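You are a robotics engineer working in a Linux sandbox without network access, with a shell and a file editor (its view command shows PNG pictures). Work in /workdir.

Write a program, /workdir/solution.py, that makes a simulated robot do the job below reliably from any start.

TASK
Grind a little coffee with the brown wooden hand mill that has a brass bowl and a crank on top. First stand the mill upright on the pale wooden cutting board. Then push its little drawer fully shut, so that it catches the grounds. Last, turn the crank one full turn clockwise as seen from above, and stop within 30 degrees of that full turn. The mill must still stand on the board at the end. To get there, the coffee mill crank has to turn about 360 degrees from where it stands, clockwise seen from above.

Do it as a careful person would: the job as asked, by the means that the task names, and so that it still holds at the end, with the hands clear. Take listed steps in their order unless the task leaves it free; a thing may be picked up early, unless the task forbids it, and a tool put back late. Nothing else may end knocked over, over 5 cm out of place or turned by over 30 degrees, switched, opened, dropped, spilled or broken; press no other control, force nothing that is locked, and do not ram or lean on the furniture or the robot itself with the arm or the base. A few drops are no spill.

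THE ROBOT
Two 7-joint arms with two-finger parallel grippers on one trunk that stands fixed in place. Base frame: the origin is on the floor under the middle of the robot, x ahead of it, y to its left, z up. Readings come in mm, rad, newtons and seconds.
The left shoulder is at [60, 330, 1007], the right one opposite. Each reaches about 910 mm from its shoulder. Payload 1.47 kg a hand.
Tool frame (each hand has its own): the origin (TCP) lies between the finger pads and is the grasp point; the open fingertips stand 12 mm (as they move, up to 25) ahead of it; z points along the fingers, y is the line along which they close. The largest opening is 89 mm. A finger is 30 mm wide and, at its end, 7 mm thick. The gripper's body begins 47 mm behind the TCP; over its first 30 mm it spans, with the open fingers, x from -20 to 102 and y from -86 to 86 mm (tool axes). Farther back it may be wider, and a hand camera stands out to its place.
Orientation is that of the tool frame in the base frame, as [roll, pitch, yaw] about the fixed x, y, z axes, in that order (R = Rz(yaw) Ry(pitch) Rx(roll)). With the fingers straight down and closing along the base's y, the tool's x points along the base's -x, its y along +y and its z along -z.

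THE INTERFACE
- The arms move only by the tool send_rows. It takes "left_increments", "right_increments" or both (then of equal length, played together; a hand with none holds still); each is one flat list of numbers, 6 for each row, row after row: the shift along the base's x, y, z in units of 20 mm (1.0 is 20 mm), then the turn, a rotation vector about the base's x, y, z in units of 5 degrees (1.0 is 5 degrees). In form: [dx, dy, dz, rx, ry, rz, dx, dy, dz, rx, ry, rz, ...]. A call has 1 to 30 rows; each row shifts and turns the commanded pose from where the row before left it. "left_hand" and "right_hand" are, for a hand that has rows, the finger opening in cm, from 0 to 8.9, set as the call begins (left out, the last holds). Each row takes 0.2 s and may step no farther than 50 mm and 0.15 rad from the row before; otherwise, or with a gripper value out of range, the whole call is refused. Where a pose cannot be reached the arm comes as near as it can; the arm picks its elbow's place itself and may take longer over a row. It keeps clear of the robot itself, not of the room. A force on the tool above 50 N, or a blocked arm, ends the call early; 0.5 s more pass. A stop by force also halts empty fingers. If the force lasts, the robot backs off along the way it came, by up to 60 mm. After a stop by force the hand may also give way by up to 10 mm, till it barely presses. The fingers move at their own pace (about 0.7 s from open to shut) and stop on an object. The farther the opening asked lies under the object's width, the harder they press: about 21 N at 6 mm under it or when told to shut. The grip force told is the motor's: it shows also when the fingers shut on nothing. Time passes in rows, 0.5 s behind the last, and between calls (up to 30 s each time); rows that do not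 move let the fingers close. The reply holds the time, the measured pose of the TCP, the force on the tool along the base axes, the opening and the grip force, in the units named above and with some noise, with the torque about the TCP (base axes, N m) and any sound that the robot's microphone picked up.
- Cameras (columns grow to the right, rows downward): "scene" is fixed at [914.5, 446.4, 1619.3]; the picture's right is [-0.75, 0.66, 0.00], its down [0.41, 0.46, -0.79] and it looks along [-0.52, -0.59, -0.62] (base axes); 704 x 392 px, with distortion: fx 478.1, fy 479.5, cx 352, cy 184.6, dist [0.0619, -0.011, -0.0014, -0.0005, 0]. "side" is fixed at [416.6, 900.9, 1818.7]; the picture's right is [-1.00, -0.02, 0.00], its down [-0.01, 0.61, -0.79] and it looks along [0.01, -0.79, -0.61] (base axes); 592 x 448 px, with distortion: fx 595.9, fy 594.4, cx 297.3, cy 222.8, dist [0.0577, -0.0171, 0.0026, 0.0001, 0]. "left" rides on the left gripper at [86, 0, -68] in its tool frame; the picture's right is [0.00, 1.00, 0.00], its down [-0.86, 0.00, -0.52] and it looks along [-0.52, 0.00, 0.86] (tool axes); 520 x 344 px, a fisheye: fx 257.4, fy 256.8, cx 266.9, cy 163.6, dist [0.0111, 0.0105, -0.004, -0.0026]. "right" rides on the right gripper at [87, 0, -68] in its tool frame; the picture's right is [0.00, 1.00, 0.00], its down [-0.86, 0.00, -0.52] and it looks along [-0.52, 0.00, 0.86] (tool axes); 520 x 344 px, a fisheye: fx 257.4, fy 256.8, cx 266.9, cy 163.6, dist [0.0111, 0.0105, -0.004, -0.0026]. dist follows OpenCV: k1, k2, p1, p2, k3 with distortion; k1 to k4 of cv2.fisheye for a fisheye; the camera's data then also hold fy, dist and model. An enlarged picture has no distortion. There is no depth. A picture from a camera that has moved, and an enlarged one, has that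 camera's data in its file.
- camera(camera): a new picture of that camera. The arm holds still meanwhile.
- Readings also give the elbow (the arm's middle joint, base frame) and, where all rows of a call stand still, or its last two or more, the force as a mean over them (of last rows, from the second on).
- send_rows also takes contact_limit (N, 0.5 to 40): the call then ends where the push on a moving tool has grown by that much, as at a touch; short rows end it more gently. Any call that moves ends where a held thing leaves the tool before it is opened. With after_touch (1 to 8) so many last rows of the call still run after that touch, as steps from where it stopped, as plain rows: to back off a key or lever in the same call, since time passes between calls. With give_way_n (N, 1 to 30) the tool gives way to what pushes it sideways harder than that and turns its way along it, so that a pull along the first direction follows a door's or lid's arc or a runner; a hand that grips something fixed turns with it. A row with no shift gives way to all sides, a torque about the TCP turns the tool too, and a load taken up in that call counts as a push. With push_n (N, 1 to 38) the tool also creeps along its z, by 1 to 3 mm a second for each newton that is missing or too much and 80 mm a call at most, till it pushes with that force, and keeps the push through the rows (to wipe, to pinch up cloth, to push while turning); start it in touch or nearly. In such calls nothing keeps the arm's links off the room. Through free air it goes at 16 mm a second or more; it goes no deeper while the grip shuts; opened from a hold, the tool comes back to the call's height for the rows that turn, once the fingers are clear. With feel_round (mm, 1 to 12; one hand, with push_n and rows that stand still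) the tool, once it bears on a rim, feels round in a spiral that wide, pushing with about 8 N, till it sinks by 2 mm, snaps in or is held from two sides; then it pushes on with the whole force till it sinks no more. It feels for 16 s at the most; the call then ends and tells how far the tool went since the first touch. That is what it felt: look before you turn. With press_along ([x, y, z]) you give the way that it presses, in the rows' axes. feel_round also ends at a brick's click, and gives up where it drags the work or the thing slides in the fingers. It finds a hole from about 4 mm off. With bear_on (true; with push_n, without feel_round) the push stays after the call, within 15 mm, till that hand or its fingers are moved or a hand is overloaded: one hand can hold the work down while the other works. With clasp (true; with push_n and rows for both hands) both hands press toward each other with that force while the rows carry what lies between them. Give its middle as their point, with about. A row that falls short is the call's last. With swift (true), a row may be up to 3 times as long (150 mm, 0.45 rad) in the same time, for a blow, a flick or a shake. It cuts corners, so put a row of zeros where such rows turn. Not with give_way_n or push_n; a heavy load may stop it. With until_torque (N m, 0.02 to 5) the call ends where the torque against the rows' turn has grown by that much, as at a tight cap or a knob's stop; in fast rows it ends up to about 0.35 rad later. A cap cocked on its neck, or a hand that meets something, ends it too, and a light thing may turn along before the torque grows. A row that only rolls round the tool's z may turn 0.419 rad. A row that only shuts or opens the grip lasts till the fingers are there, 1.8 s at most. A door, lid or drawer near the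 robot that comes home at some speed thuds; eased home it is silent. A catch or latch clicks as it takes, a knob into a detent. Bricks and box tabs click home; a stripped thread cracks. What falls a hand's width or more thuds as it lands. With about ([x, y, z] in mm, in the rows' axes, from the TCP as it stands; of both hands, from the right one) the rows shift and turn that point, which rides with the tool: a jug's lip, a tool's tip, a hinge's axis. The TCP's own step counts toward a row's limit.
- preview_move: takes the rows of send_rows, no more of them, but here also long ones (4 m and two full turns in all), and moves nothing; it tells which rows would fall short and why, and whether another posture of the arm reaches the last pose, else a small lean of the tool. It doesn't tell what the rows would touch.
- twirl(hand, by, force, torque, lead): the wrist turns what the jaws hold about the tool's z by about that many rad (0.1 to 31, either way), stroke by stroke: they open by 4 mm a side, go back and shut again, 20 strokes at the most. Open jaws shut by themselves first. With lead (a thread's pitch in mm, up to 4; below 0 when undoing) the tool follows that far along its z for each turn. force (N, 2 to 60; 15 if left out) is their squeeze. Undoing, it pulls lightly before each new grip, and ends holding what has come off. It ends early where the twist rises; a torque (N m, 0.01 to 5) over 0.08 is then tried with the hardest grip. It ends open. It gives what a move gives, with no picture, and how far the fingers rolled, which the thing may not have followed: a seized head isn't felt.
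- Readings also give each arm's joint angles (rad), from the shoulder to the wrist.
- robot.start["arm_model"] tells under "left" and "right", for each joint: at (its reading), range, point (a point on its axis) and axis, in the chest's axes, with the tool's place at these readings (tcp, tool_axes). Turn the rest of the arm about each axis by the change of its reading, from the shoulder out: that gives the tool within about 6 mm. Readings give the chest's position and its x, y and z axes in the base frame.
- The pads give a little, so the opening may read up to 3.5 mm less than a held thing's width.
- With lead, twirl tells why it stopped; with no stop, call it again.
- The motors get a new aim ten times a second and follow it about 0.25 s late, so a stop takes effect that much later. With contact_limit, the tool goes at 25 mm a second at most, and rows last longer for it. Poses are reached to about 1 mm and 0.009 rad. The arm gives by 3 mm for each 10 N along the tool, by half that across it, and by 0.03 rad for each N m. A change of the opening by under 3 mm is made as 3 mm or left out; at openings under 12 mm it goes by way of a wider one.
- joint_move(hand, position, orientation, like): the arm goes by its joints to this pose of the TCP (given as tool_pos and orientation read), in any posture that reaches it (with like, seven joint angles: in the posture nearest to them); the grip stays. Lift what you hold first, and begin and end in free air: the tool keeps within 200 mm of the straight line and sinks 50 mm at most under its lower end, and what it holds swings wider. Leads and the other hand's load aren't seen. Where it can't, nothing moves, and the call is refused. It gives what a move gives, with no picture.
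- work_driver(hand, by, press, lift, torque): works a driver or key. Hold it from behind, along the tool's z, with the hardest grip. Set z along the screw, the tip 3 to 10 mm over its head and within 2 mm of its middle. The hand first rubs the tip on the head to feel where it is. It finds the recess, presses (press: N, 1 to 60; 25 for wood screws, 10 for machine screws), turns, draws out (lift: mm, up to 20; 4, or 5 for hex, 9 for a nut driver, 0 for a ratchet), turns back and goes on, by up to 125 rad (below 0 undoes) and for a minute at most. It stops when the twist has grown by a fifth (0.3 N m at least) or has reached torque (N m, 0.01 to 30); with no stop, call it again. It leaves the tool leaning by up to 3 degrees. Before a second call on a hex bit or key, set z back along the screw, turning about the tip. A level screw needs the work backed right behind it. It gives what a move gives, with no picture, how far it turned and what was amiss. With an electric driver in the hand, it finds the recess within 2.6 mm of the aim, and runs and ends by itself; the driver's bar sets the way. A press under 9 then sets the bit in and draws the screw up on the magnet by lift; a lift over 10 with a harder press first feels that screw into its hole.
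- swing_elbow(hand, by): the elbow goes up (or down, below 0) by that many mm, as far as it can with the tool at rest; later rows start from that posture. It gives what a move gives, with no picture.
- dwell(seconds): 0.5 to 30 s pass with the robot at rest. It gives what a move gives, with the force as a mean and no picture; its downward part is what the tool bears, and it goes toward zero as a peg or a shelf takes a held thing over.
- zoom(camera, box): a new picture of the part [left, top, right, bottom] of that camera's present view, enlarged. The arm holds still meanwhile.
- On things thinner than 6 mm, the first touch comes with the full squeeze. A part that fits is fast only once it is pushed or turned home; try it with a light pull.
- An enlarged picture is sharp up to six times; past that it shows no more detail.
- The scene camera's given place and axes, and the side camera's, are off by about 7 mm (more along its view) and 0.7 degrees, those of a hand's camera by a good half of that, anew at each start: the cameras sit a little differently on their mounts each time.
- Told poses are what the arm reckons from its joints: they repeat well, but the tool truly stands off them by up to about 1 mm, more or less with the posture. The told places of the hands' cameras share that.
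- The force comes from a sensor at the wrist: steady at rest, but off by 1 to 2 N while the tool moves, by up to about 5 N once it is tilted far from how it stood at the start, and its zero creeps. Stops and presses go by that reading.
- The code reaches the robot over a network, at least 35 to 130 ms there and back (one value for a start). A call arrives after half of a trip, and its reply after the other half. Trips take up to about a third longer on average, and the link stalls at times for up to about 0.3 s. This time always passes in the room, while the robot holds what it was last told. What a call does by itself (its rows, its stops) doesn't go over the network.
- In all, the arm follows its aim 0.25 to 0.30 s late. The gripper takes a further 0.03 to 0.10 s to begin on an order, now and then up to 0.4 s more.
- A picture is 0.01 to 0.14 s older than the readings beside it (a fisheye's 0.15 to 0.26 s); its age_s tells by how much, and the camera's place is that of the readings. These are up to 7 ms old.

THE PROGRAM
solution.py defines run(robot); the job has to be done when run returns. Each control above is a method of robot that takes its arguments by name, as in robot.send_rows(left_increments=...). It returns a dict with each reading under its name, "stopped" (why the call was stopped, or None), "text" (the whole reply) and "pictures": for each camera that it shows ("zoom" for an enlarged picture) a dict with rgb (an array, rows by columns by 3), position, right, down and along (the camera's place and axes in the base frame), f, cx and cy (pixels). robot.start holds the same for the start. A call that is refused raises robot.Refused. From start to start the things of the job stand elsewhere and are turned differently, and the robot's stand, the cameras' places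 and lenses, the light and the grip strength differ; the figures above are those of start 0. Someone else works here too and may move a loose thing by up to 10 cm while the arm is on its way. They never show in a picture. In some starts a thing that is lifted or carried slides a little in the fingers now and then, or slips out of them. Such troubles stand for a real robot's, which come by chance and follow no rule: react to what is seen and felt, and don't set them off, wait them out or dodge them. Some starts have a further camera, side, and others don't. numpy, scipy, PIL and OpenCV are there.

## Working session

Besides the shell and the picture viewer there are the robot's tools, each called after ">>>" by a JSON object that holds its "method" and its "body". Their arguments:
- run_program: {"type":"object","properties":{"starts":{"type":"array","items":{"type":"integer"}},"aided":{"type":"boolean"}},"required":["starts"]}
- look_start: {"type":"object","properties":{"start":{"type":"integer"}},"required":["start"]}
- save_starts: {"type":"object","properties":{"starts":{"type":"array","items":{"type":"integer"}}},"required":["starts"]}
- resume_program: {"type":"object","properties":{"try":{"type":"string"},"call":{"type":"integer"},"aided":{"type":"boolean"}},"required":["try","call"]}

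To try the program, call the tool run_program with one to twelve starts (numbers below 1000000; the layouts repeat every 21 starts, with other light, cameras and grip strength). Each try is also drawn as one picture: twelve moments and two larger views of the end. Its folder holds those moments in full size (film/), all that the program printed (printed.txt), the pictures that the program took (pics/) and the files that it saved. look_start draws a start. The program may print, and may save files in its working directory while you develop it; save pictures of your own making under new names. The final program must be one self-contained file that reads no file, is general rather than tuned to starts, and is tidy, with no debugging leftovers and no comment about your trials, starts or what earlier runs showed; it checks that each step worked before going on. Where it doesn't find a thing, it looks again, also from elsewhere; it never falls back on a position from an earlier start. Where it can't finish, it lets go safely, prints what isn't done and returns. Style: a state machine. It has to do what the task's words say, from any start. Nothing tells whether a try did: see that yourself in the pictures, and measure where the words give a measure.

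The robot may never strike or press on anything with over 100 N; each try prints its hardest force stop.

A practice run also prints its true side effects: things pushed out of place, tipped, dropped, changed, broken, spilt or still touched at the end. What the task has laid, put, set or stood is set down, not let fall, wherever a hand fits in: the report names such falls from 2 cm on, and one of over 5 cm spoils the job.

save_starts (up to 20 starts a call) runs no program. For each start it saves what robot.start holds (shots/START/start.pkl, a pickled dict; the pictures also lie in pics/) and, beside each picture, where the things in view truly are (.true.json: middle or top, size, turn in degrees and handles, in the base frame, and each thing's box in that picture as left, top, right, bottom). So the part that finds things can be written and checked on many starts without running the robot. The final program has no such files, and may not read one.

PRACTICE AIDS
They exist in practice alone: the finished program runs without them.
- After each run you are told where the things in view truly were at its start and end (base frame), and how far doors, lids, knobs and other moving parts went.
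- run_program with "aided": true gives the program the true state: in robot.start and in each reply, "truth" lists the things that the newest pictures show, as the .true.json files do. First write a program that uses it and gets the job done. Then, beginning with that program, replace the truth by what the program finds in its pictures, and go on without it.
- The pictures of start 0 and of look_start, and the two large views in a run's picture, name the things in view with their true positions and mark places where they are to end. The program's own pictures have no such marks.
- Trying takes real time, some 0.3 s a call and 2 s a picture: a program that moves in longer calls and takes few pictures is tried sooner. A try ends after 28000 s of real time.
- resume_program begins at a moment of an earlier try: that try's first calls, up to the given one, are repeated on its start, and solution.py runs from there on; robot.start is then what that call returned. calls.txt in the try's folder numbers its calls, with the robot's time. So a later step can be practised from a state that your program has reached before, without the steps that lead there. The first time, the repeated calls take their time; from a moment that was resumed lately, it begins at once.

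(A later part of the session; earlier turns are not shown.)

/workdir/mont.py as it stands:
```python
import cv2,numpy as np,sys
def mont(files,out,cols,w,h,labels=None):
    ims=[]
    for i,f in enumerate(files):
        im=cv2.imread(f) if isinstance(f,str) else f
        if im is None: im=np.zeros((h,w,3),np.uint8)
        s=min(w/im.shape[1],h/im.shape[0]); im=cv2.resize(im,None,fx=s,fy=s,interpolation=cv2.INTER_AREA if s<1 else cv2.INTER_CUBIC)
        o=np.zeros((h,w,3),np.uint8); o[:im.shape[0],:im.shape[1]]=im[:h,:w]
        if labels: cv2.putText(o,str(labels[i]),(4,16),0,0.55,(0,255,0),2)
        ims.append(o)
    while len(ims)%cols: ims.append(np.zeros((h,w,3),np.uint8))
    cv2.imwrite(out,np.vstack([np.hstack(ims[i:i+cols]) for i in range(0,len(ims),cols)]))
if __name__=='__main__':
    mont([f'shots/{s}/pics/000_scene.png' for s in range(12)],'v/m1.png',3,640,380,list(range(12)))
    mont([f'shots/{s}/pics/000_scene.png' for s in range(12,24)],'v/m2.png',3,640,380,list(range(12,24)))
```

View /workdir/v/m1.png

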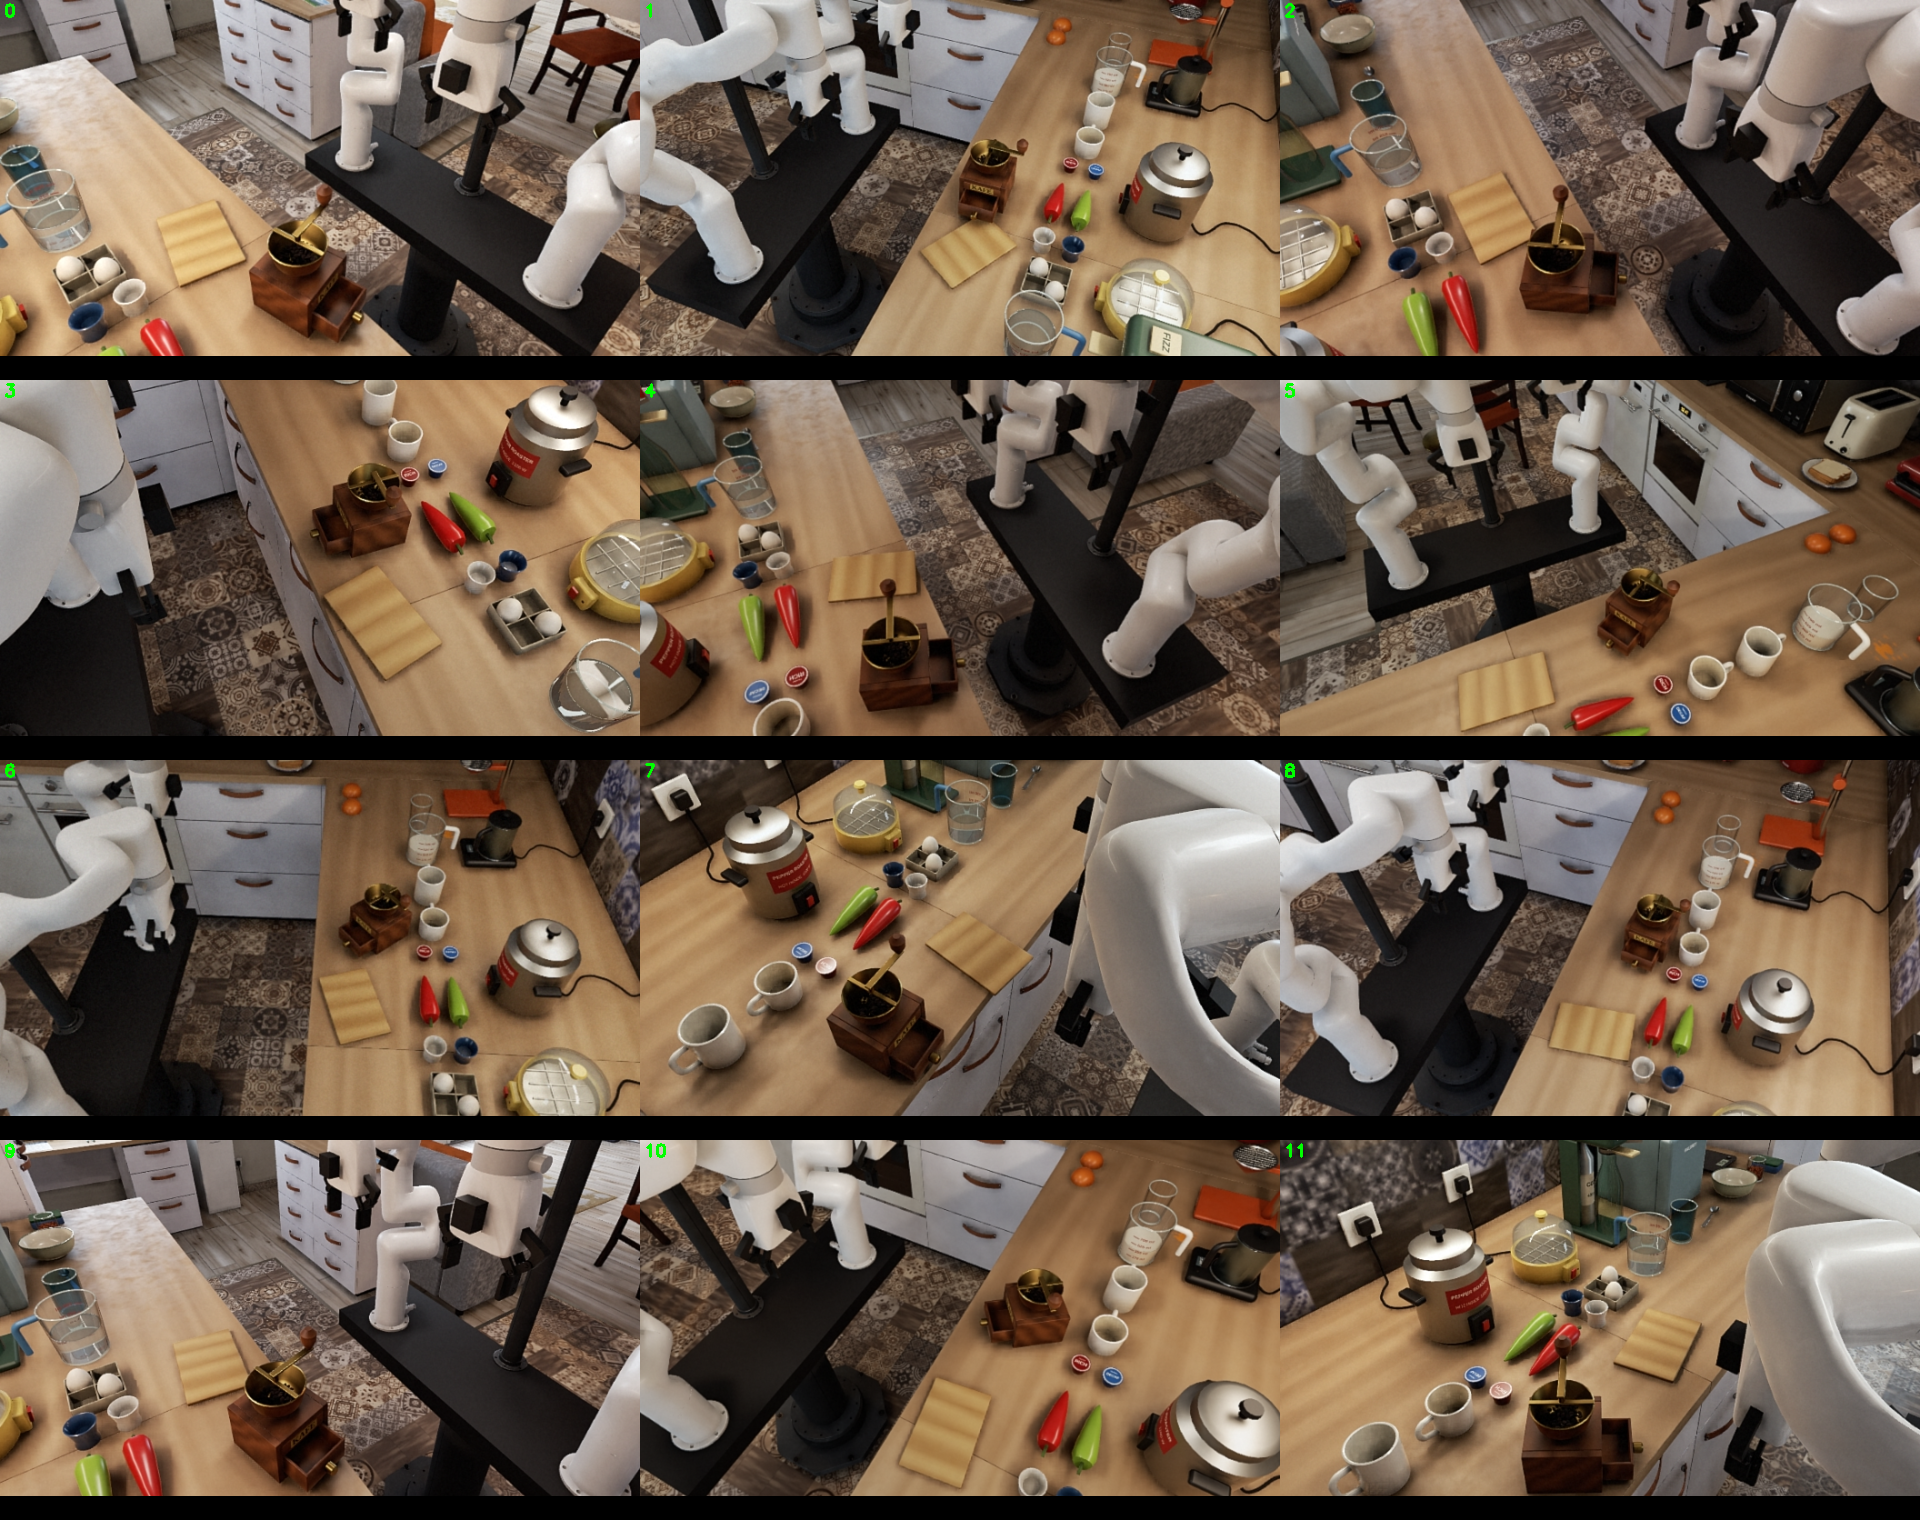

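View /workdir/v/m2.png

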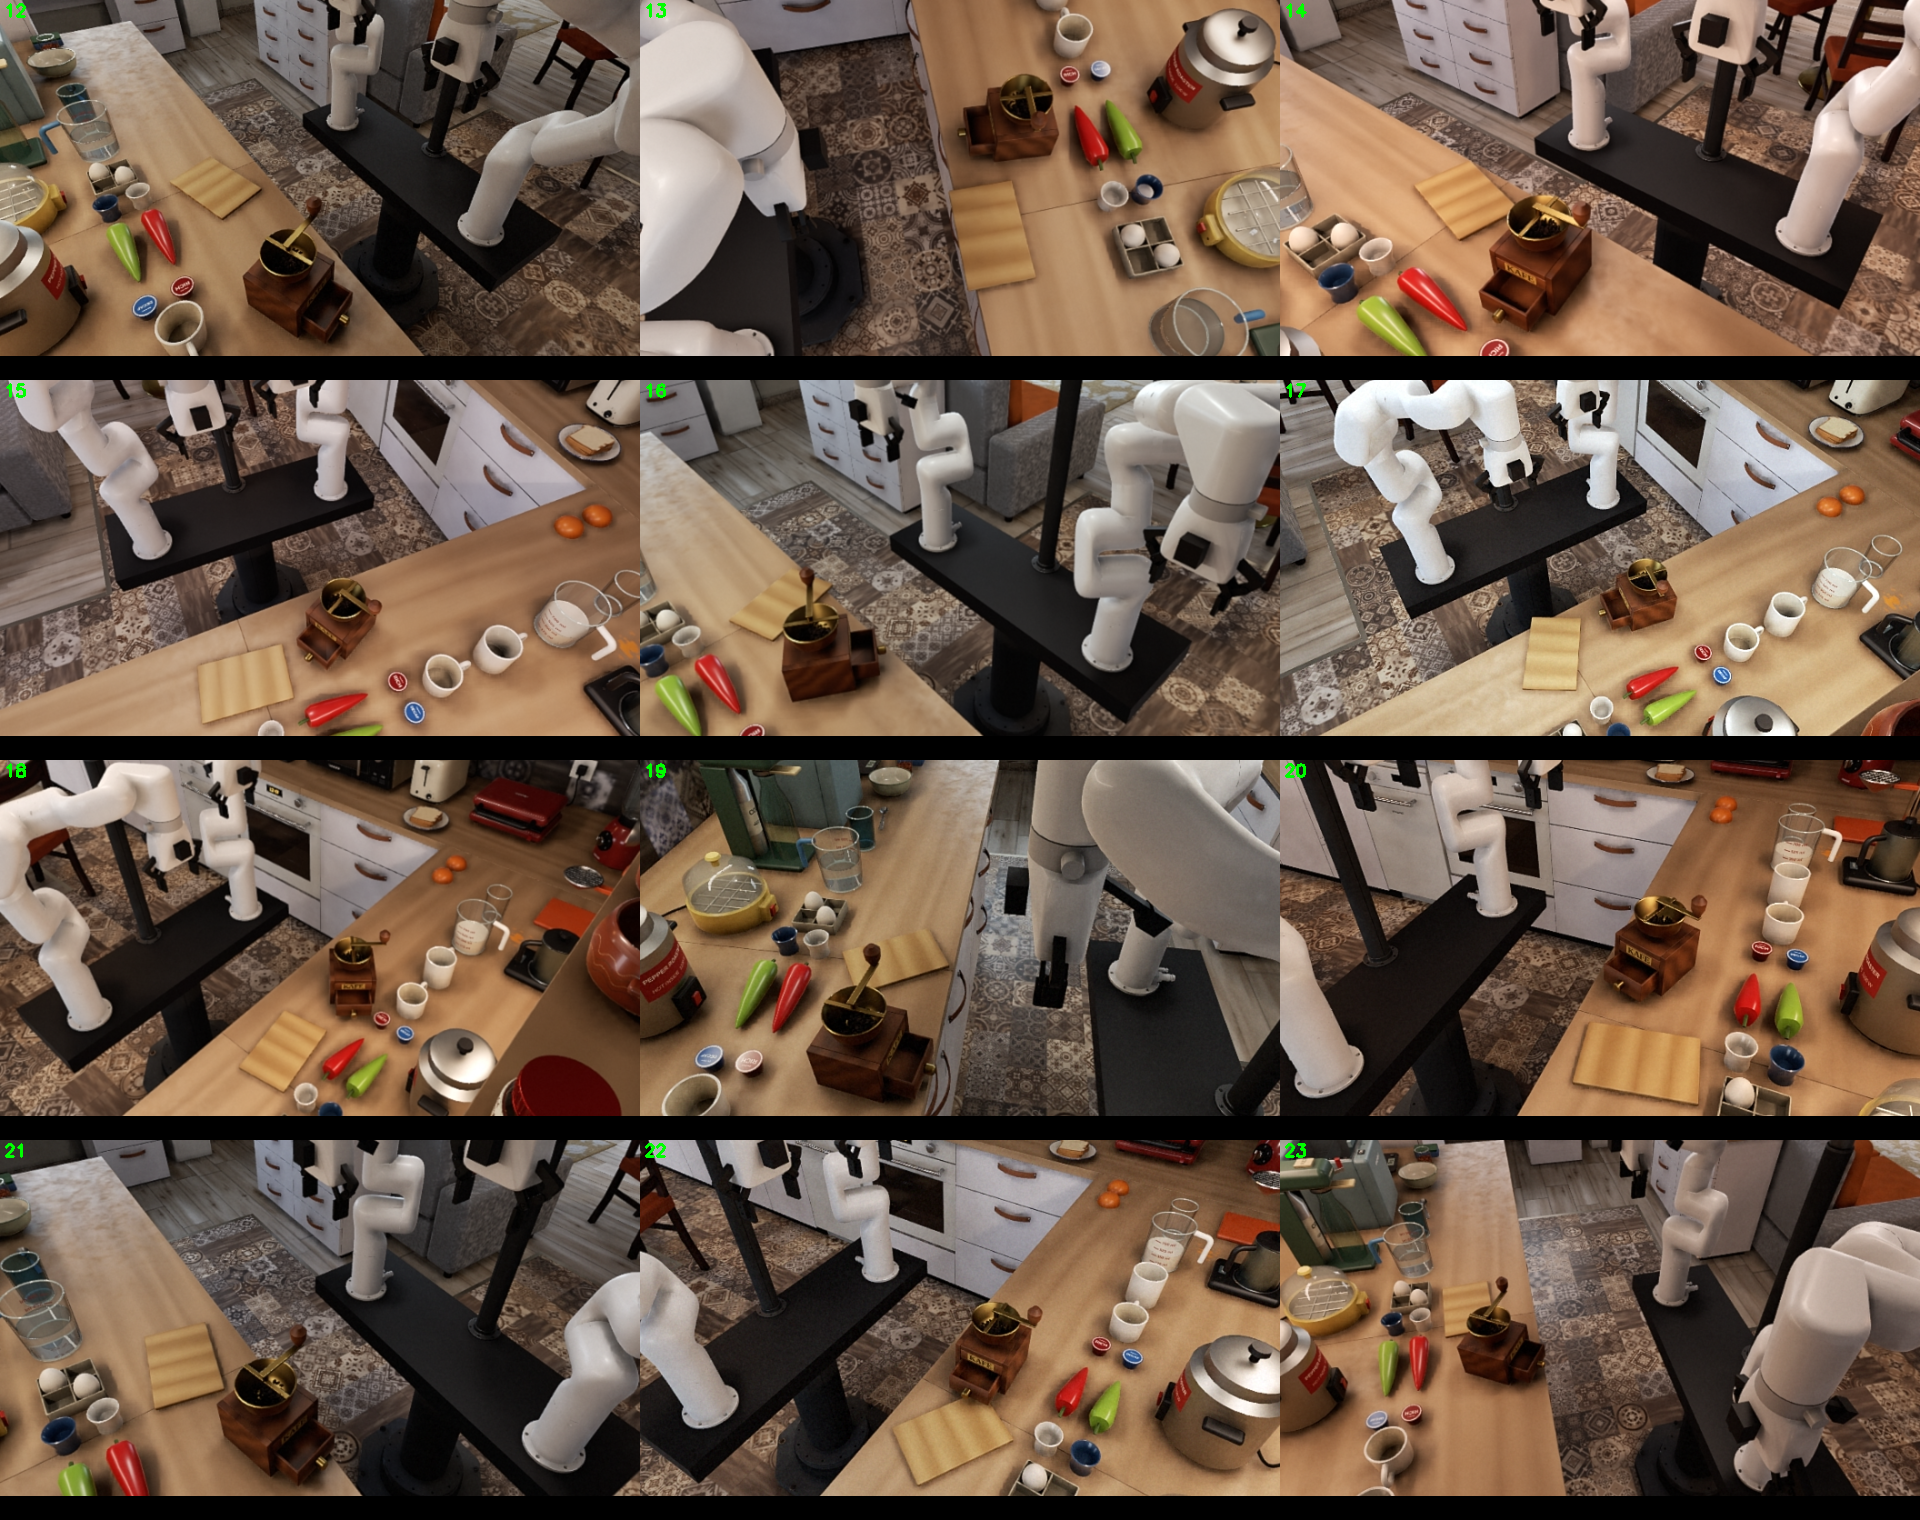

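```bash
cd /workdir; cat > solution.py <<'E'
import numpy as np, pickle
def run(robot):
    s=robot.start
    print(s['truth'])
    T={t['name']:t for t in (s['truth'] if isinstance(s['truth'],list) else s['truth']['things'])}
    c=np.array(T['hand coffee mill']['centre'])+[0,0,25]
    for cam in ('scene','side'):
        p=s['pictures'][cam]
        d=c-p['position']; z=d@p['along']
        u=p['cx']+p['f']*(d@p['right'])/z; v=p['cy']+p['f']*(d@p['down'])/z
        r=p['f']*150/z
        H,W=p['rgb'].shape[:2]
        o=robot.zoom(camera=cam,box=[int(max(0,u-r)),int(max(0,v-r)),int(min(W,u+r)),int(min(H,v+r))])
        print({k:(v if k!='rgb' else v.shape) for k,v in o['pictures']['zoom'].items()})
        print(o['text'])
E
```

```text
(no output)
```

>>> {"method": "run_program", "body": {"starts": [0,1], "aided": true}}

```text
start 0: the program ran to its end; ended at 0 s after 2 calls; force stops 0; side effects: none; picture: runs/003_start0/film.png
truly, at the start (base frame, mm): hand coffee mill middle [615.0, 68.0, 1009.0], turned -165.0 degrees; fruit board middle [684.0, -175.0, 939.0], turned -13.0 degrees; coffee mill drawer middle [600.0, 126.0, 964.0], slid to 50.0 (shut 0.0, open 70.0); coffee mill crank middle [552.0, 51.0, 1119.0], turned to 0.0 degrees (shut 0.0, open 360.0)
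truly, at the end (base frame, mm): hand coffee mill middle [615.0, 68.0, 1009.0], turned -165.0 degrees; fruit board middle [684.0, -175.0, 939.0], turned -13.0 degrees; coffee mill drawer middle [600.0, 126.0, 964.0], slid to 50.0 (shut 0.0, open 70.0); coffee mill crank middle [552.0, 51.0, 1119.0], turned to 0.0 degrees (shut 0.0, open 360.0)
truly, parts that move: coffee mill drawer slides from 0 (shut) to 70 (open) mm: 50 at the start, 50 to 50 on the way, 50 at the end; coffee mill crank turns from 0 (shut) to 360 (open) degrees: 0 at the start, 0 to 0 on the way, 0 at the end
[{'name': 'hand coffee mill', 'centre': [615.0, 68.0, 1009.0], 'size': [120.0, 120.0, 149.0], 'yaw': -165.0, 'tilt': 0, 'foot_top_z': [935.0, 1084.0]}, {'name': 'fruit board', 'centre': [684.0, -175.0, 939.0], 'size': [130.0, 200.0, 9.0], 'yaw': -13.0, 'tilt': 0, 'foot_top_z': [935.0, 944.0]}, {'name': 'coffee mill drawer', 'centre': [600.0, 126.0, 964.0], 'handles': [[584.0, 186.0, 970.0]], 'moves': 'slides', 'axis': [-0.26, 0.97, 0.0], 'now': 50.0, 'shut_open': [0.0, 70.0]}, {'name': 'coffee mill crank', 'centre': [552.0, 51.0, 1119.0], 'handles': [[540.0, 48.0, 1127.0]], 'moves': 'turns', 'axis': [0.0, 0.0, -1.0], 'pivot': [615.0, 68.0, 1095.0], 'now': 0.0, 'shut_open': [0.0, 360.0]}]
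{'position': array([ 914.5,  446.4, 1619.3]), 'right': array([-0.749 ,  0.6626,  0.    ]), 'down': array([ 0.4076,  0.4607, -0.7884]), 'along': array([-0.5224, -0.5905, -0.6152]), 'f': 973.8, 'cx': 387.3, 'cy': -19.1, 'age_s': 0.033, 'rgb': (390, 704, 3)}
2.04 times; it has an f, cx and cy of its own
{'position': array([ 416.6,  900.9, 1818.7]), 'right': array([-0.9998, -0.0188,  0.    ]), 'down': array([-0.0115,  0.61  , -0.7923]), 'along': array([ 0.0149, -0.7922, -0.6101]), 'f': 1712.1, 'cx': 569.9, 'cy': 59.8, 'age_s': 0.026, 'rgb': (450, 592, 3)}
2.87 times; it has an f, cx and cy of its own

start 1: the program ran to its end; ended at 0 s after 2 calls; force stops 0; side effects: none; picture: runs/003_start1/film.png
truly, at the start (base frame, mm): hand coffee mill middle [662.0, 12.0, 1009.0], turned 2.0 degrees; fruit board middle [682.0, -184.0, 939.0], turned 149.0 degrees; coffee mill drawer middle [664.0, -48.0, 964.0], slid to 50.0 (shut 0.0, open 70.0); coffee mill crank middle [727.0, 14.0, 1119.0], turned to -0.0 degrees (shut 0.0, open 360.0)
truly, at the end (base frame, mm): hand coffee mill middle [662.0, 12.0, 1009.0], turned 2.0 degrees; fruit board middle [682.0, -184.0, 939.0], turned 149.0 degrees; coffee mill drawer middle [664.0, -48.0, 964.0], slid to 50.0 (shut 0.0, open 70.0); coffee mill crank middle [727.0, 14.0, 1119.0], turned to -0.0 degrees (shut 0.0, open 360.0)
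truly, parts that move: coffee mill drawer slides from 0 (shut) to 70 (open) mm: 50 at the start, 50 to 50 on the way, 50 at the end; coffee mill crank turns from 0 (shut) to 360 (open) degrees: -0 at the start, -0 to -0 on the way, -0 at the end
[{'name': 'hand coffee mill', 'centre': [662.0, 12.0, 1009.0], 'size': [120.0, 120.0, 149.0], 'yaw': 2.0, 'tilt': 0, 'foot_top_z': [935.0, 1084.0]}, {'name': 'fruit board', 'centre': [682.0, -184.0, 939.0], 'size': [130.0, 200.0, 9.0], 'yaw': 149.0, 'tilt': 0, 'foot_top_z': [935.0, 944.0]}, {'name': 'coffee mill drawer', 'centre': [664.0, -48.0, 964.0], 'handles': [[666.0, -110.0, 970.0]], 'moves': 'slides', 'axis': [0.04, -1.0, 0.0], 'now': 50.0, 'shut_open': [0.0, 70.0]}, {'name': 'coffee mill crank', 'centre': [727.0, 14.0, 1119.0], 'handles': [[740.0, 15.0, 1127.0]], 'moves': 'turns', 'axis': [0.0, 0.0, -1.0], 'pivot': [662.0, 12.0, 1095.0], 'now': -0.0, 'shut_open': [0.0, 360.0]}]
{'position': array([ 912.8, -878.4, 1943.1]), 'right': array([0.9347, 0.3555, 0.    ]), 'down': array([ 0.249 , -0.6546, -0.7137]), 'along': array([-0.2538,  0.6671, -0.7004]), 'f': 1691.2, 'cx': 245.7, 'cy': 192.2, 'age_s': 0.035, 'rgb': (390, 704, 3)}
3.09 times; it has an f, cx and cy of its own
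{'position': array([ 368.7, -635. , 1704.7]), 'right': array([ 0.9279, -0.3729,  0.    ]), 'down': array([-0.2534, -0.6305, -0.7337]), 'along': array([ 0.2736,  0.6808, -0.6795]), 'f': 1460.5, 'cx': 251.7, 'cy': 212.2, 'age_s': 0.041, 'rgb': (450, 592, 3)}
3.13 times; it has an f, cx and cy of its own
```

```bash
cd /workdir; ls -R runs | head -60; cat runs/003_start0/calls.txt; python3 -c "
from mont import *
import glob
f=sorted(glob.glob('runs/003_start*/pics/*zoom*.png'));print(f)
mont(f,'v/a.png',2,900,640)"
```

```text
runs:
003_start0
003_start1

runs/003_start0:
calls.txt
film
film.png
pics
printed.txt
solution.py

runs/003_start0/film:
00_0s.png
01_0s.png
02_0s.png
03_0s.png
04_0s.png
05_0s.png
06_0s.png
07_0s.png
08_0s.png
09_0s.png
10_0s.png
11_0s.png

runs/003_start0/pics:
000_left.json
000_left.png
000_right.json
000_right.png
000_scene.json
000_scene.png
000_side.json
000_side.png
001_zoom.json
001_zoom.png
002_zoom.json
002_zoom.png

runs/003_start1:
calls.txt
film
film.png
pics
printed.txt
solution.py

runs/003_start1/film:
00_0s.png
01_0s.png
02_0s.png
03_0s.png
04_0s.png
05_0s.png
06_0s.png
07_0s.png
08_0s.png
09_0s.png
10_0s.png
1 0.1 s zoom
2 0.2 s zoom
['runs/003_start0/pics/001_zoom.png', 'runs/003_start0/pics/002_zoom.png', 'runs/003_start1/pics/001_zoom.png', 'runs/003_start1/pics/002_zoom.png']
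```

View /workdir/v/a.png

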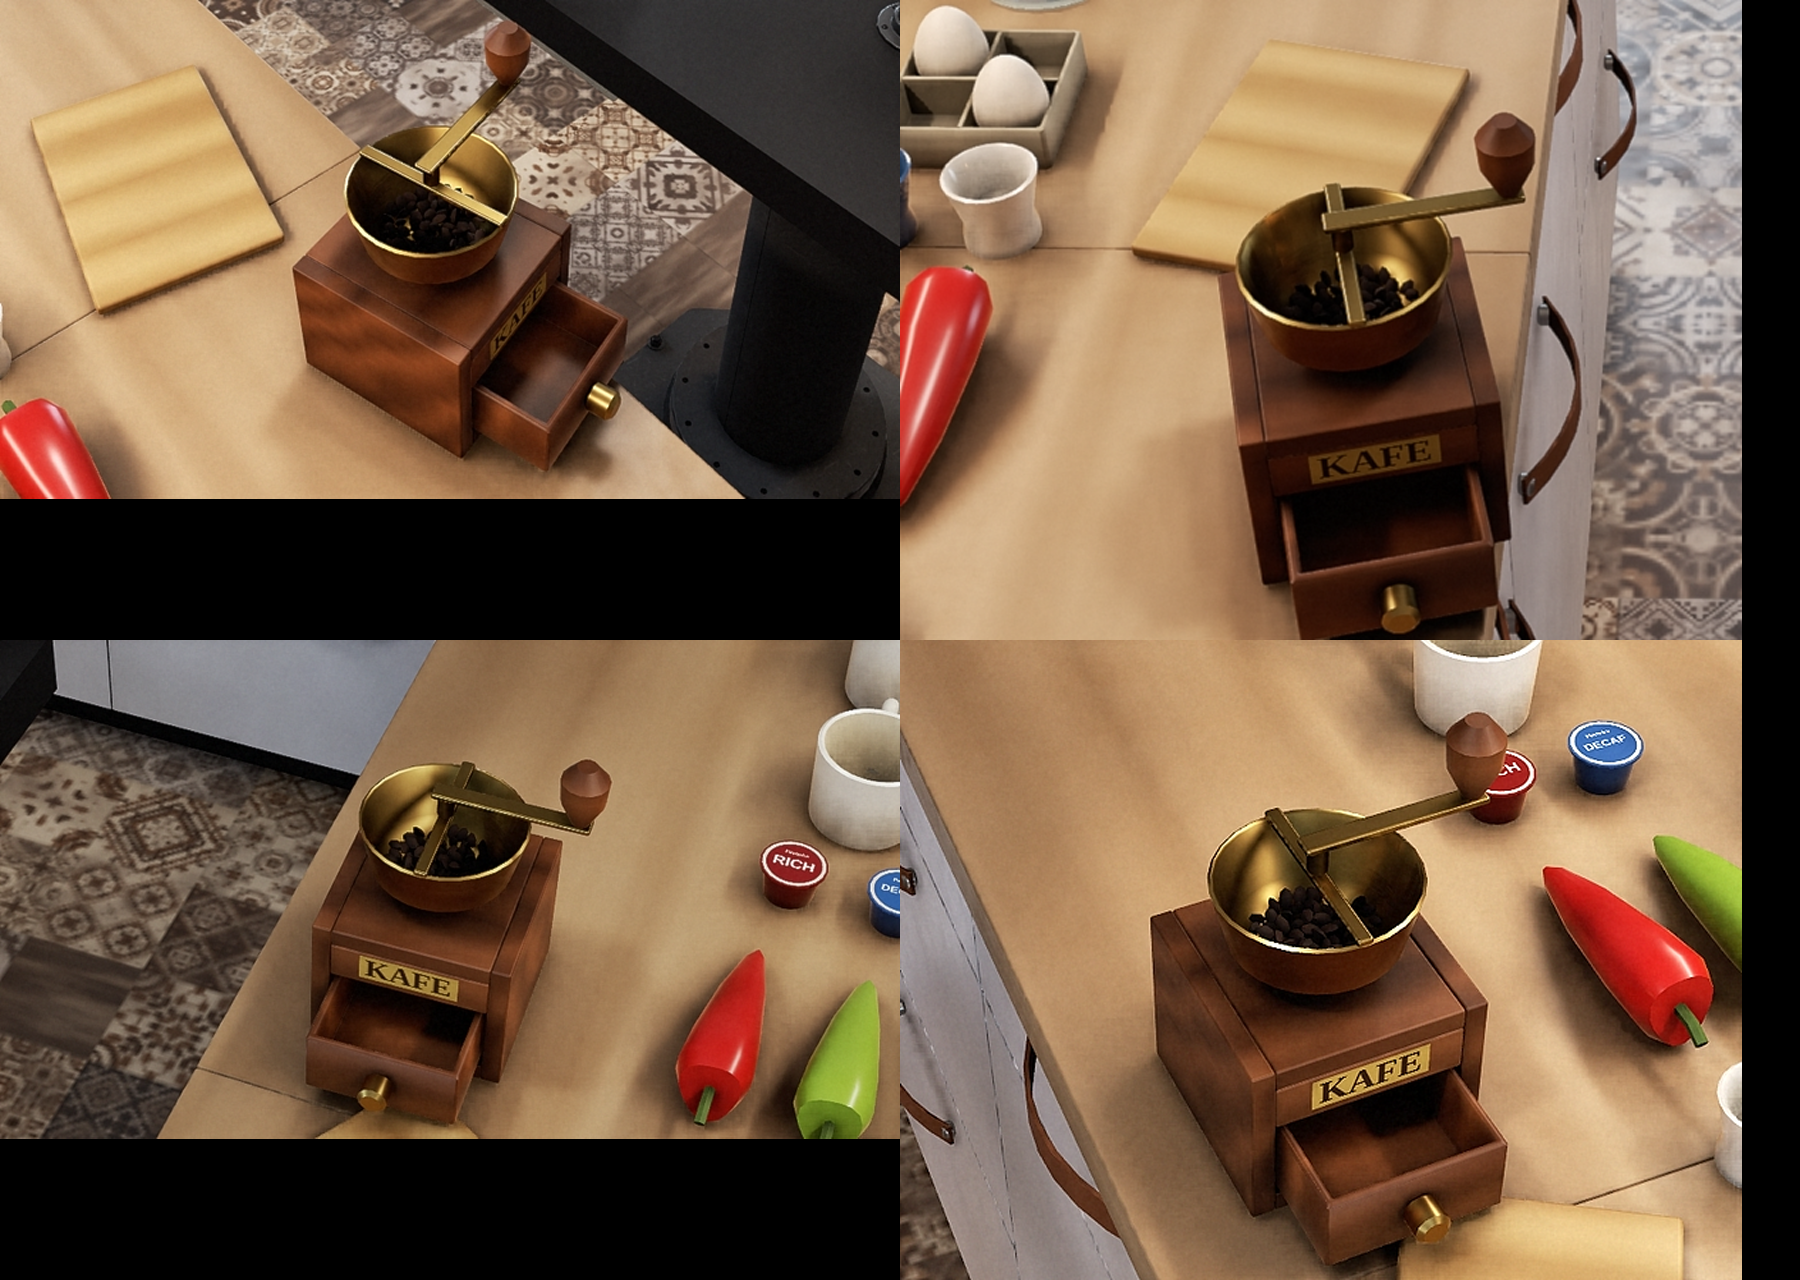

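```bash
cd /workdir; cat > lib.py <<'E'
import numpy as np, pickle
from scipy.spatial.transform import Rotation as Rot
np.set_printoptions(precision=2,suppress=True,linewidth=200)
def unit(v):
    v=np.asarray(v,float); return v/np.linalg.norm(v)
def frame(z,xhint):
    z=unit(z); x=np.asarray(xhint,float); x=unit(x-z*(x@z)); return np.column_stack([x,np.cross(z,x),z])
def tilted(az,tilt,roll=0):
    """az deg heading; tilt deg from straight down; roll 0: camera on the near/under side, 180: camera on the far/upper side"""
    a,t=np.radians(az),np.radians(tilt)
    h=np.array([np.cos(a),np.sin(a),0]); z=h*np.sin(t)+np.array([0,0,-np.cos(t)])
    x=-h*np.cos(t)+np.array([0,0,-np.sin(t)])
    return frame(z,x)@Rot.from_euler('z',roll,degrees=True).as_matrix()
class R:
    def __init__(s,robot):
        s.r=robot; s.last=dict(robot.start); s.truth={}; s.upd(robot.start)
    def upd(s,o):
        s.last.update(o); s.o=o
        t=o.get('truth')
        if t:
            for k in t: s.truth[k['name']]=k
        return o
    def pose(s,h): return np.array(s.last[h+'_tool_pos'],float),Rot.from_euler('xyz',s.last[h+'_orientation']).as_matrix()
    def rows(s,p0,R0,p,Rm,step=30,rstep=0.12):
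        rv=Rot.from_matrix(Rm@R0.T).as_rotvec(); d=np.asarray(p,float)-p0
        n=int(max(1,np.ceil(np.linalg.norm(d)/step),np.ceil(np.linalg.norm(rv)/rstep)))
        return [list(np.r_[d/n/20,np.degrees(rv)/n/5])]*n
    def send(s,h,rows,w=None,**k):
        for i in range(0,len(rows),30):
            a={h+'_increments':[float(x) for r in rows[i:i+30] for x in r]}
            if w is not None: a[h+'_hand']=w/10
            o=s.upd(s.r.send_rows(**a,**k))
            if o['stopped']: print('STOP',o['stopped']); break
        return o
    def move(s,h,p,Rm=None,w=None,step=30,rstep=0.12,**k):
        p0,R0=s.pose(h)
        if Rm is None: Rm=R0
        o=s.send(h,s.rows(p0,R0,p,Rm,step,rstep),w,**k)
        p1,R1=s.pose(h)
        print(h,'move err',p1-p,round(np.degrees(Rot.from_matrix(R1@Rm.T).magnitude()),2),'F',s.last[h+'_wrist_force'],'M',s.last[h+'_moment'],'w',s.last[h+'_width'],'t',s.last['time'],'q',s.last[h+'_joint angles'])
        return o
    def jmove(s,h,p,Rm,like=None):
        k={} if like is None else {'like':[float(x) for x in like]}
        o=s.upd(s.r.joint_move(hand=h,position=[float(x) for x in p],orientation=[float(x) for x in Rot.from_matrix(Rm).as_euler('xyz')],**k))
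        p1,R1=s.pose(h)
        print(h,'jmove err',p1-p,'t',s.last['time'],'q',s.last[h+'_joint angles'])
        return o
    def grip(s,h,w):
        o=s.send(h,[[0]*6]*3,w); print(h,'grip',s.last[h+'_width'],s.last[h+'_finger_force'],'F',s.last[h+'_wrist_force'],'M',s.last[h+'_moment']); return o
    def zoomat(s,cam,c,rad):
        p=s.r.start['pictures'].get(cam) if cam in('scene','side') and cam in s.r.start['pictures'] else None
        if p is None: p=s.upd(s.r.camera(camera=cam))['pictures'][cam]
        d=np.asarray(c)-p['position']; z=d@p['along']; x=d@p['right']/z; y=d@p['down']/z
        if p.get('model')=='fisheye':
            r=np.hypot(x,y); k=np.arctan(r)/r; x*=k;y*=k; z=np.linalg.norm(d)
        u=p['cx']+p['f']*x; v=p['cy']+p['f']*y; r=p['f']*rad/z
        H,W=p['rgb'].shape[:2]
        return s.upd(s.r.zoom(camera=cam,box=[int(max(0,u-r)),int(max(0,v-r)),int(min(W,u+r)),int(min(H,v+r))]))['pictures']['zoom']
E
cat > exp1.py <<'E'
def run(robot):
    b=R(robot)
    c=np.array(b.truth['hand coffee mill']['centre'])
    p,Rm=b.pose('left')
    b.zoomat('scene',p+[0,0,60],130)
    b.zoomat('side',p+[0,0,60],130)
    o=b.move('left',p+[0,0,20]); print(o['text']); print(list(o.keys()),list(o['pictures']))
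    b.move('right',[301,-350,1280])
    pics=[]
    # camera under the hand, hand tilted
    for pos,az,tilt,roll in [([470,130,1230],-20,15,0),([600,100,1260],-20,0,90),([520,220,1200],-50,45,150),([420,150,1080],-20,90,180)]:
        Rm=tilted(az,tilt,roll)
        p0,R0=b.pose('left')
        rows=b.rows(p0,R0,pos,Rm)
        print(robot.preview_move(left_increments=[float(x) for r in rows[:30] for x in r]))
        b.move('left',pos,Rm)
        try: pics.append(b.zoomat('left',c+[0,0,25],130))
        except Exception as e: print(e)
    p,Rm=b.pose('left')
    b.zoomat('scene',p-Rm[:,2]*60,130)
    b.zoomat('side',p-Rm[:,2]*60,130)
    pickle.dump(pics,open('pics1.pkl','wb'))
E
cat lib.py exp1.py > solution.py
```

```text
(no output)
```

>>> {"method": "run_program", "body": {"starts": [0], "aided": true}}

```text
start 0: the program ran to its end; ended at 12 s after 22 calls; force stops 0; side effects: none; picture: runs/004_start0/film.png
truly, at the start (base frame, mm): hand coffee mill middle [615.0, 68.0, 1009.0], turned -165.0 degrees; fruit board middle [684.0, -175.0, 939.0], turned -13.0 degrees; coffee mill drawer middle [600.0, 126.0, 964.0], slid to 50.0 (shut 0.0, open 70.0); coffee mill crank middle [552.0, 51.0, 1119.0], turned to 0.0 degrees (shut 0.0, open 360.0)
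truly, at the end (base frame, mm): hand coffee mill middle [615.0, 68.0, 1009.0], turned -165.0 degrees; fruit board middle [684.0, -175.0, 939.0], turned -13.0 degrees; coffee mill drawer middle [600.0, 126.0, 964.0], slid to 50.0 (shut 0.0, open 70.0); coffee mill crank middle [552.0, 51.0, 1119.0], turned to 0.0 degrees (shut 0.0, open 360.0); sweet pepper middle [845.0, 38.0, 962.0], turned -90.0 degrees; coffee capsule middle [850.0, 180.0, 948.0], turned 0.0 degrees
truly, parts that move: coffee mill drawer slides from 0 (shut) to 70 (open) mm: 50 at the start, 50 to 50 on the way, 50 at the end; coffee mill crank turns from 0 (shut) to 360 (open) degrees: 0 at the start, 0 to 0 on the way, 0 at the end
: [600.0, 126.0, 964.0], 'handles': [[584.0, 186.0, 970.0]], 'moves': 'slides', 'axis': [-0.26, 0.97, 0.0], 'now': 50.0, 'shut_open': [0.0, 70.0]}, {'name': 'coffee mill crank', 'centre': [552.0, 51.0, 1119.0], 'handles': [[540.0, 48.0, 1127.0]], 'moves': 'turns', 'axis': [0.0, 0.0, -1.0], 'pivot': [615.0, 68.0, 1095.0], 'now': 0.0, 'shut_open': [0.0, 360.0]}, {'name': 'sweet pepper', 'centre': [845.0, 38.0, 962.0], 'size': [145.0, 42.0, 55.0], 'yaw': -90.0, 'tilt': 0, 'foot_top_z': [935.0, 990.0]}, {'name': 'coffee capsule', 'centre': [850.0, 180.0, 948.0], 'size': [43.0, 41.0, 27.0], 'yaw': 0.0, 'tilt': 0, 'foot_top_z': [935.0, 962.0]}], 'pictures': {}}
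left move err [ -0.9 -99.9  40.6] 145.55 F [0.1, 0.1, -0.1] M [-0.02, 0.02, -0.01] w 88.9 t 10.2 q [2.906, -1.054, -0.726, 1.047, -1.522, 2.356, -3.061]
{'stopped': None, 'text': 'left hand would fall short: row 1, 2, 3, 4, 5, 6, 7, 8, 9, 10, 11, 12, 13, 14, 15, 16, 17, 18, 19, 20, 21, 22, 23 (row 1: joint 7 at its end (1 is at the shoulder); short by 7.0 mm and 0.105 rad; another posture of the arm reaches the last pose)', 'left hand would fall short': 'row 1, 2, 3, 4, 5, 6, 7, 8, 9, 10, 11, 12, 13, 14, 15, 16, 17, 18, 19, 20, 21, 22, 23 (row 1: joint 7 at its end (1 is at the shoulder); short by 7.0 mm and 0.105 rad; another posture of the arm reaches the last pose)', 'truth': [{'name': 'hand coffee mill', 'centre': [615.0, 68.0, 1009.0], 'size': [120.0, 120.0, 149.0], 'yaw': -165.0, 'tilt': 0, 'foot_top_z': [935.0, 1084.0]}, {'name': 'fruit board', 'centre': [684.0, -175.0, 939.0], 'size': [130.0, 200.0, 9.0], 'yaw': -13.0, 'tilt': 0, 'foot_top_z': [935.0, 944.0]}, {'name': 'coffee mill drawer', 'centre': [600.0, 126.0, 964.0], 'handles': [[584.0, 186.0, 970.0]], 'moves': 'slides', 'axis': [-0.26, 0.97, 0.0], 'now': 50.0, 'shut_open': [0.0, 70.0]}, {'name': 'coffee mill crank', 'centre': [552.0, 51.0, 1119.0], 'handles': [[540.0, 48.0, 1127.0]], 'moves': 'turns', 'axis': [0.0, 0.0, -1.0], 'pivot': [615.0, 68.0, 1095.0], 'now': 0.0, 'shut_open': [0.0, 360.0]}, {'name': 'sweet pepper', 'centre': [845.0, 38.0, 962.0], 'size': [145.0, 42.0, 55.0], 'yaw': -90.0, 'tilt': 0, 'foot_top_z': [935.0, 990.0]}, {'name': 'coffee capsule', 'centre': [850.0, 180.0, 948.0], 'size': [43.0, 41.0, 27.0], 'yaw': 0.0, 'tilt': 0, 'foot_top_z': [935.0, 962.0]}], 'pictures': {}}
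left move err [ 99.1 -30.8 160.2] 155.16 F [0.1, 0.0, 0.2] M [-0.01, 0.02, 0.0] w 88.9 t 11.3 q [2.939, -1.079, -0.681, 1.049, -1.581, 2.389, -3.058]
```

```bash
cd /workdir; cut -c1-420 runs/004_start0/printed.txt; ls runs/004_start0/pics/*.png; python3 -c "
from mont import *
import glob
f=sorted(glob.glob('runs/004_start0/pics/*zoom*.png'));print(f)
mont(f,'v/a.png',3,660,480)"
```

```text
left move err [-0.1  0.3 -0.4] 0.06 F [0.4, 0.0, -0.2] M [0.0, 0.06, -0.01] w 88.9 t 1.1 q [1.127, -0.29, -0.435, 1.436, -0.133, 1.965, -2.485]
time: 1.1
left_tool_pos: [357.2, 160.6, 1257.5]
left_orientation: [3.141, 0.001, 3.14]
left_wrist_force: [0.4, 0.0, -0.2]
left_moment: [0.0, 0.06, -0.01]
left_width: 88.9
left_finger_force: 0.1
left_joint angles: [1.127, -0.29, -0.435, 1.436, -0.133, 1.965, -2.485]
left_elbow: [64.0, 374.0, 1301.1]
right_tool_pos: [301.4, -108.0, 1288.7]
right_orientation: [3.142, 0.0, -3.141]
right_wrist_force: [0.1, -0.1, 0.0]
right_moment: [0.01, 0.01, 0.0]
right_width: 88.9
right_finger_force: 0.0
right_joint angles: [0.716, -0.218, 0.021, 1.293, 0.005, 2.066, -2.403]
right_elbow: [49.9, -337.0, 1303.9]
left joints allow a turn about the tool's z of: [1.571, -5.76]
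chest position: [0.1, -0.1, 1007.1]
chest axes: [[1.0, 0.0, 0.0], [0.0, 1.0, 0.0], [0.0, 0.0, 1.0]]
['stopped', 'text', 'time', 'left_tool_pos', 'left_orientation', 'left_wrist_force', 'left_moment', 'left_width', 'left_finger_force', 'left_joint angles', 'left_elbow', 'right_tool_pos', 'right_orientation', 'right_wrist_force', 'right_moment', 'right_width', 'right_finger_force', 'right_joint angles', 'right_elbow', "left joints allow a turn about the tool's z of", 'chest position', 'chest axes', 'truth', 'pictures
right move err [ 0.4  0.2 -0.3] 0.11 F [-0.4, 0.0, 0.0] M [0.01, -0.06, 0.0] w 88.9 t 3.5 q [0.672, -0.564, -0.353, 1.538, -0.218, 2.129, -2.889]
{'stopped': None, 'text': 'every row is in reach', 'every row is in reach': '', 'truth': [{'name': 'hand coffee mill', 'centre': [615.0, 68.0, 1009.0], 'size': [120.0, 120.0, 149.0], 'yaw': -165.0, 'tilt': 0, 'foot_top_z': [935.0, 1084.0]}, {'name': 'fruit board', 'centre': [684.0, -175.0, 939.0], 'size': [130.0, 200.0, 9.0], 'yaw': -13.0, 'tilt': 0, 'foot_top_z': [935.0, 944.0]}, {'name': 'coffee mill drawer', 'cent
left move err [ 0.8 -0.2  0.1] 0.33 F [0.3, -0.3, 0.2] M [0.03, 0.04, 0.0] w 88.9 t 5.2 q [1.133, -0.211, -0.548, 1.541, -0.166, 1.527, -2.925]
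{'stopped': None, 'text': 'left hand would fall short: row 6, 7, 8, 9, 10, 11, 12, 13, 14 (row 6: joint 7 at its end (1 is at the shoulder); short by 7.0 mm and 0.07 rad; no clear posture reaches the last pose from here; it does with the tool turned by [-0.175, -0.489, 0.0] rad about the base axes)', 'left hand would fall short': 'row 6, 7, 8, 9, 10, 11, 12, 13, 14 (row 6: joint 7 at its end (1 is at the shoulder); s
left move err [-81.4  19.7 -18.4] 56.29 F [-0.2, -0.1, -0.3] M [0.01, -0.03, 0.0] w 88.9 t 8.3 q [2.838, -0.991, -0.836, 1.042, -1.375, 2.272, -3.061]
{'stopped': None, 'text': 'left hand would fall short: row 1, 2, 3, 4, 5, 6, 7, 8, 9, 10, 11, 12, 13, 14, 15, 16, 17, 18, 19, 20, 21, 22 (row 1: joint 7 at its end (1 is at the shoulder); short by 4.0 mm and 0.105 rad; another posture of the arm reaches the last pose)', 'left hand would fall short': 'row 1, 2, 3, 4, 5, 6, 7, 8, 9, 10, 11, 12, 13, 14, 15, 16, 17, 18, 19, 20, 21, 22 (row 1: joint 7 at its end (1 is at 
left move err [ -0.9 -99.9  40.6] 145.55 F [0.1, 0.1, -0.1] M [-0.02, 0.02, -0.01] w 88.9 t 10.2 q [2.906, -1.054, -0.726, 1.047, -1.522, 2.356, -3.061]
{'stopped': None, 'text': 'left hand would fall short: row 1, 2, 3, 4, 5, 6, 7, 8, 9, 10, 11, 12, 13, 14, 15, 16, 17, 18, 19, 20, 21, 22, 23 (row 1: joint 7 at its end (1 is at the shoulder); short by 7.0 mm and 0.105 rad; another posture of the arm reaches the last pose)', 'left hand would fall short': 'row 1, 2, 3, 4, 5, 6, 7, 8, 9, 10, 11, 12, 13, 14, 15, 16, 17, 18, 19, 20, 21, 22, 23 (row 1: joint 7 at its end (
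left move err [ 99.1 -30.8 160.2] 155.16 F [0.1, 0.0, 0.2] M [-0.01, 0.02, 0.0] w 88.9 t 11.3 q [2.939, -1.079, -0.681, 1.049, -1.581, 2.389, -3.058]
runs/004_start0/pics/000_left.png
runs/004_start0/pics/000_right.png
runs/004_start0/pics/000_scene.png
runs/004_start0/pics/000_side.png
runs/004_start0/pics/001_zoom.png
runs/004_start0/pics/002_zoom.png
runs/004_start0/pics/008_left.png
runs/004_start0/pics/009_zoom.png
runs/004_start0/pics/012_left.png
runs/004_start0/pics/013_zoom.png
runs/004_start0/pics/016_left.png
runs/004_start0/pics/018_zoom.png
runs/004_start0/pics/021_left.png
runs/004_start0/pics/022_zoom.png
runs/004_start0/pics/023_zoom.png
runs/004_start0/pics/024_zoom.png
['runs/004_start0/pics/001_zoom.png', 'runs/004_start0/pics/002_zoom.png', 'runs/004_start0/pics/009_zoom.png', 'runs/004_start0/pics/013_zoom.png', 'runs/004_start0/pics/018_zoom.png', 'runs/004_start0/pics/022_zoom.png', 'runs/004_start0/pics/023_zoom.png', 'runs/004_start0/pics/024_zoom.png']
```

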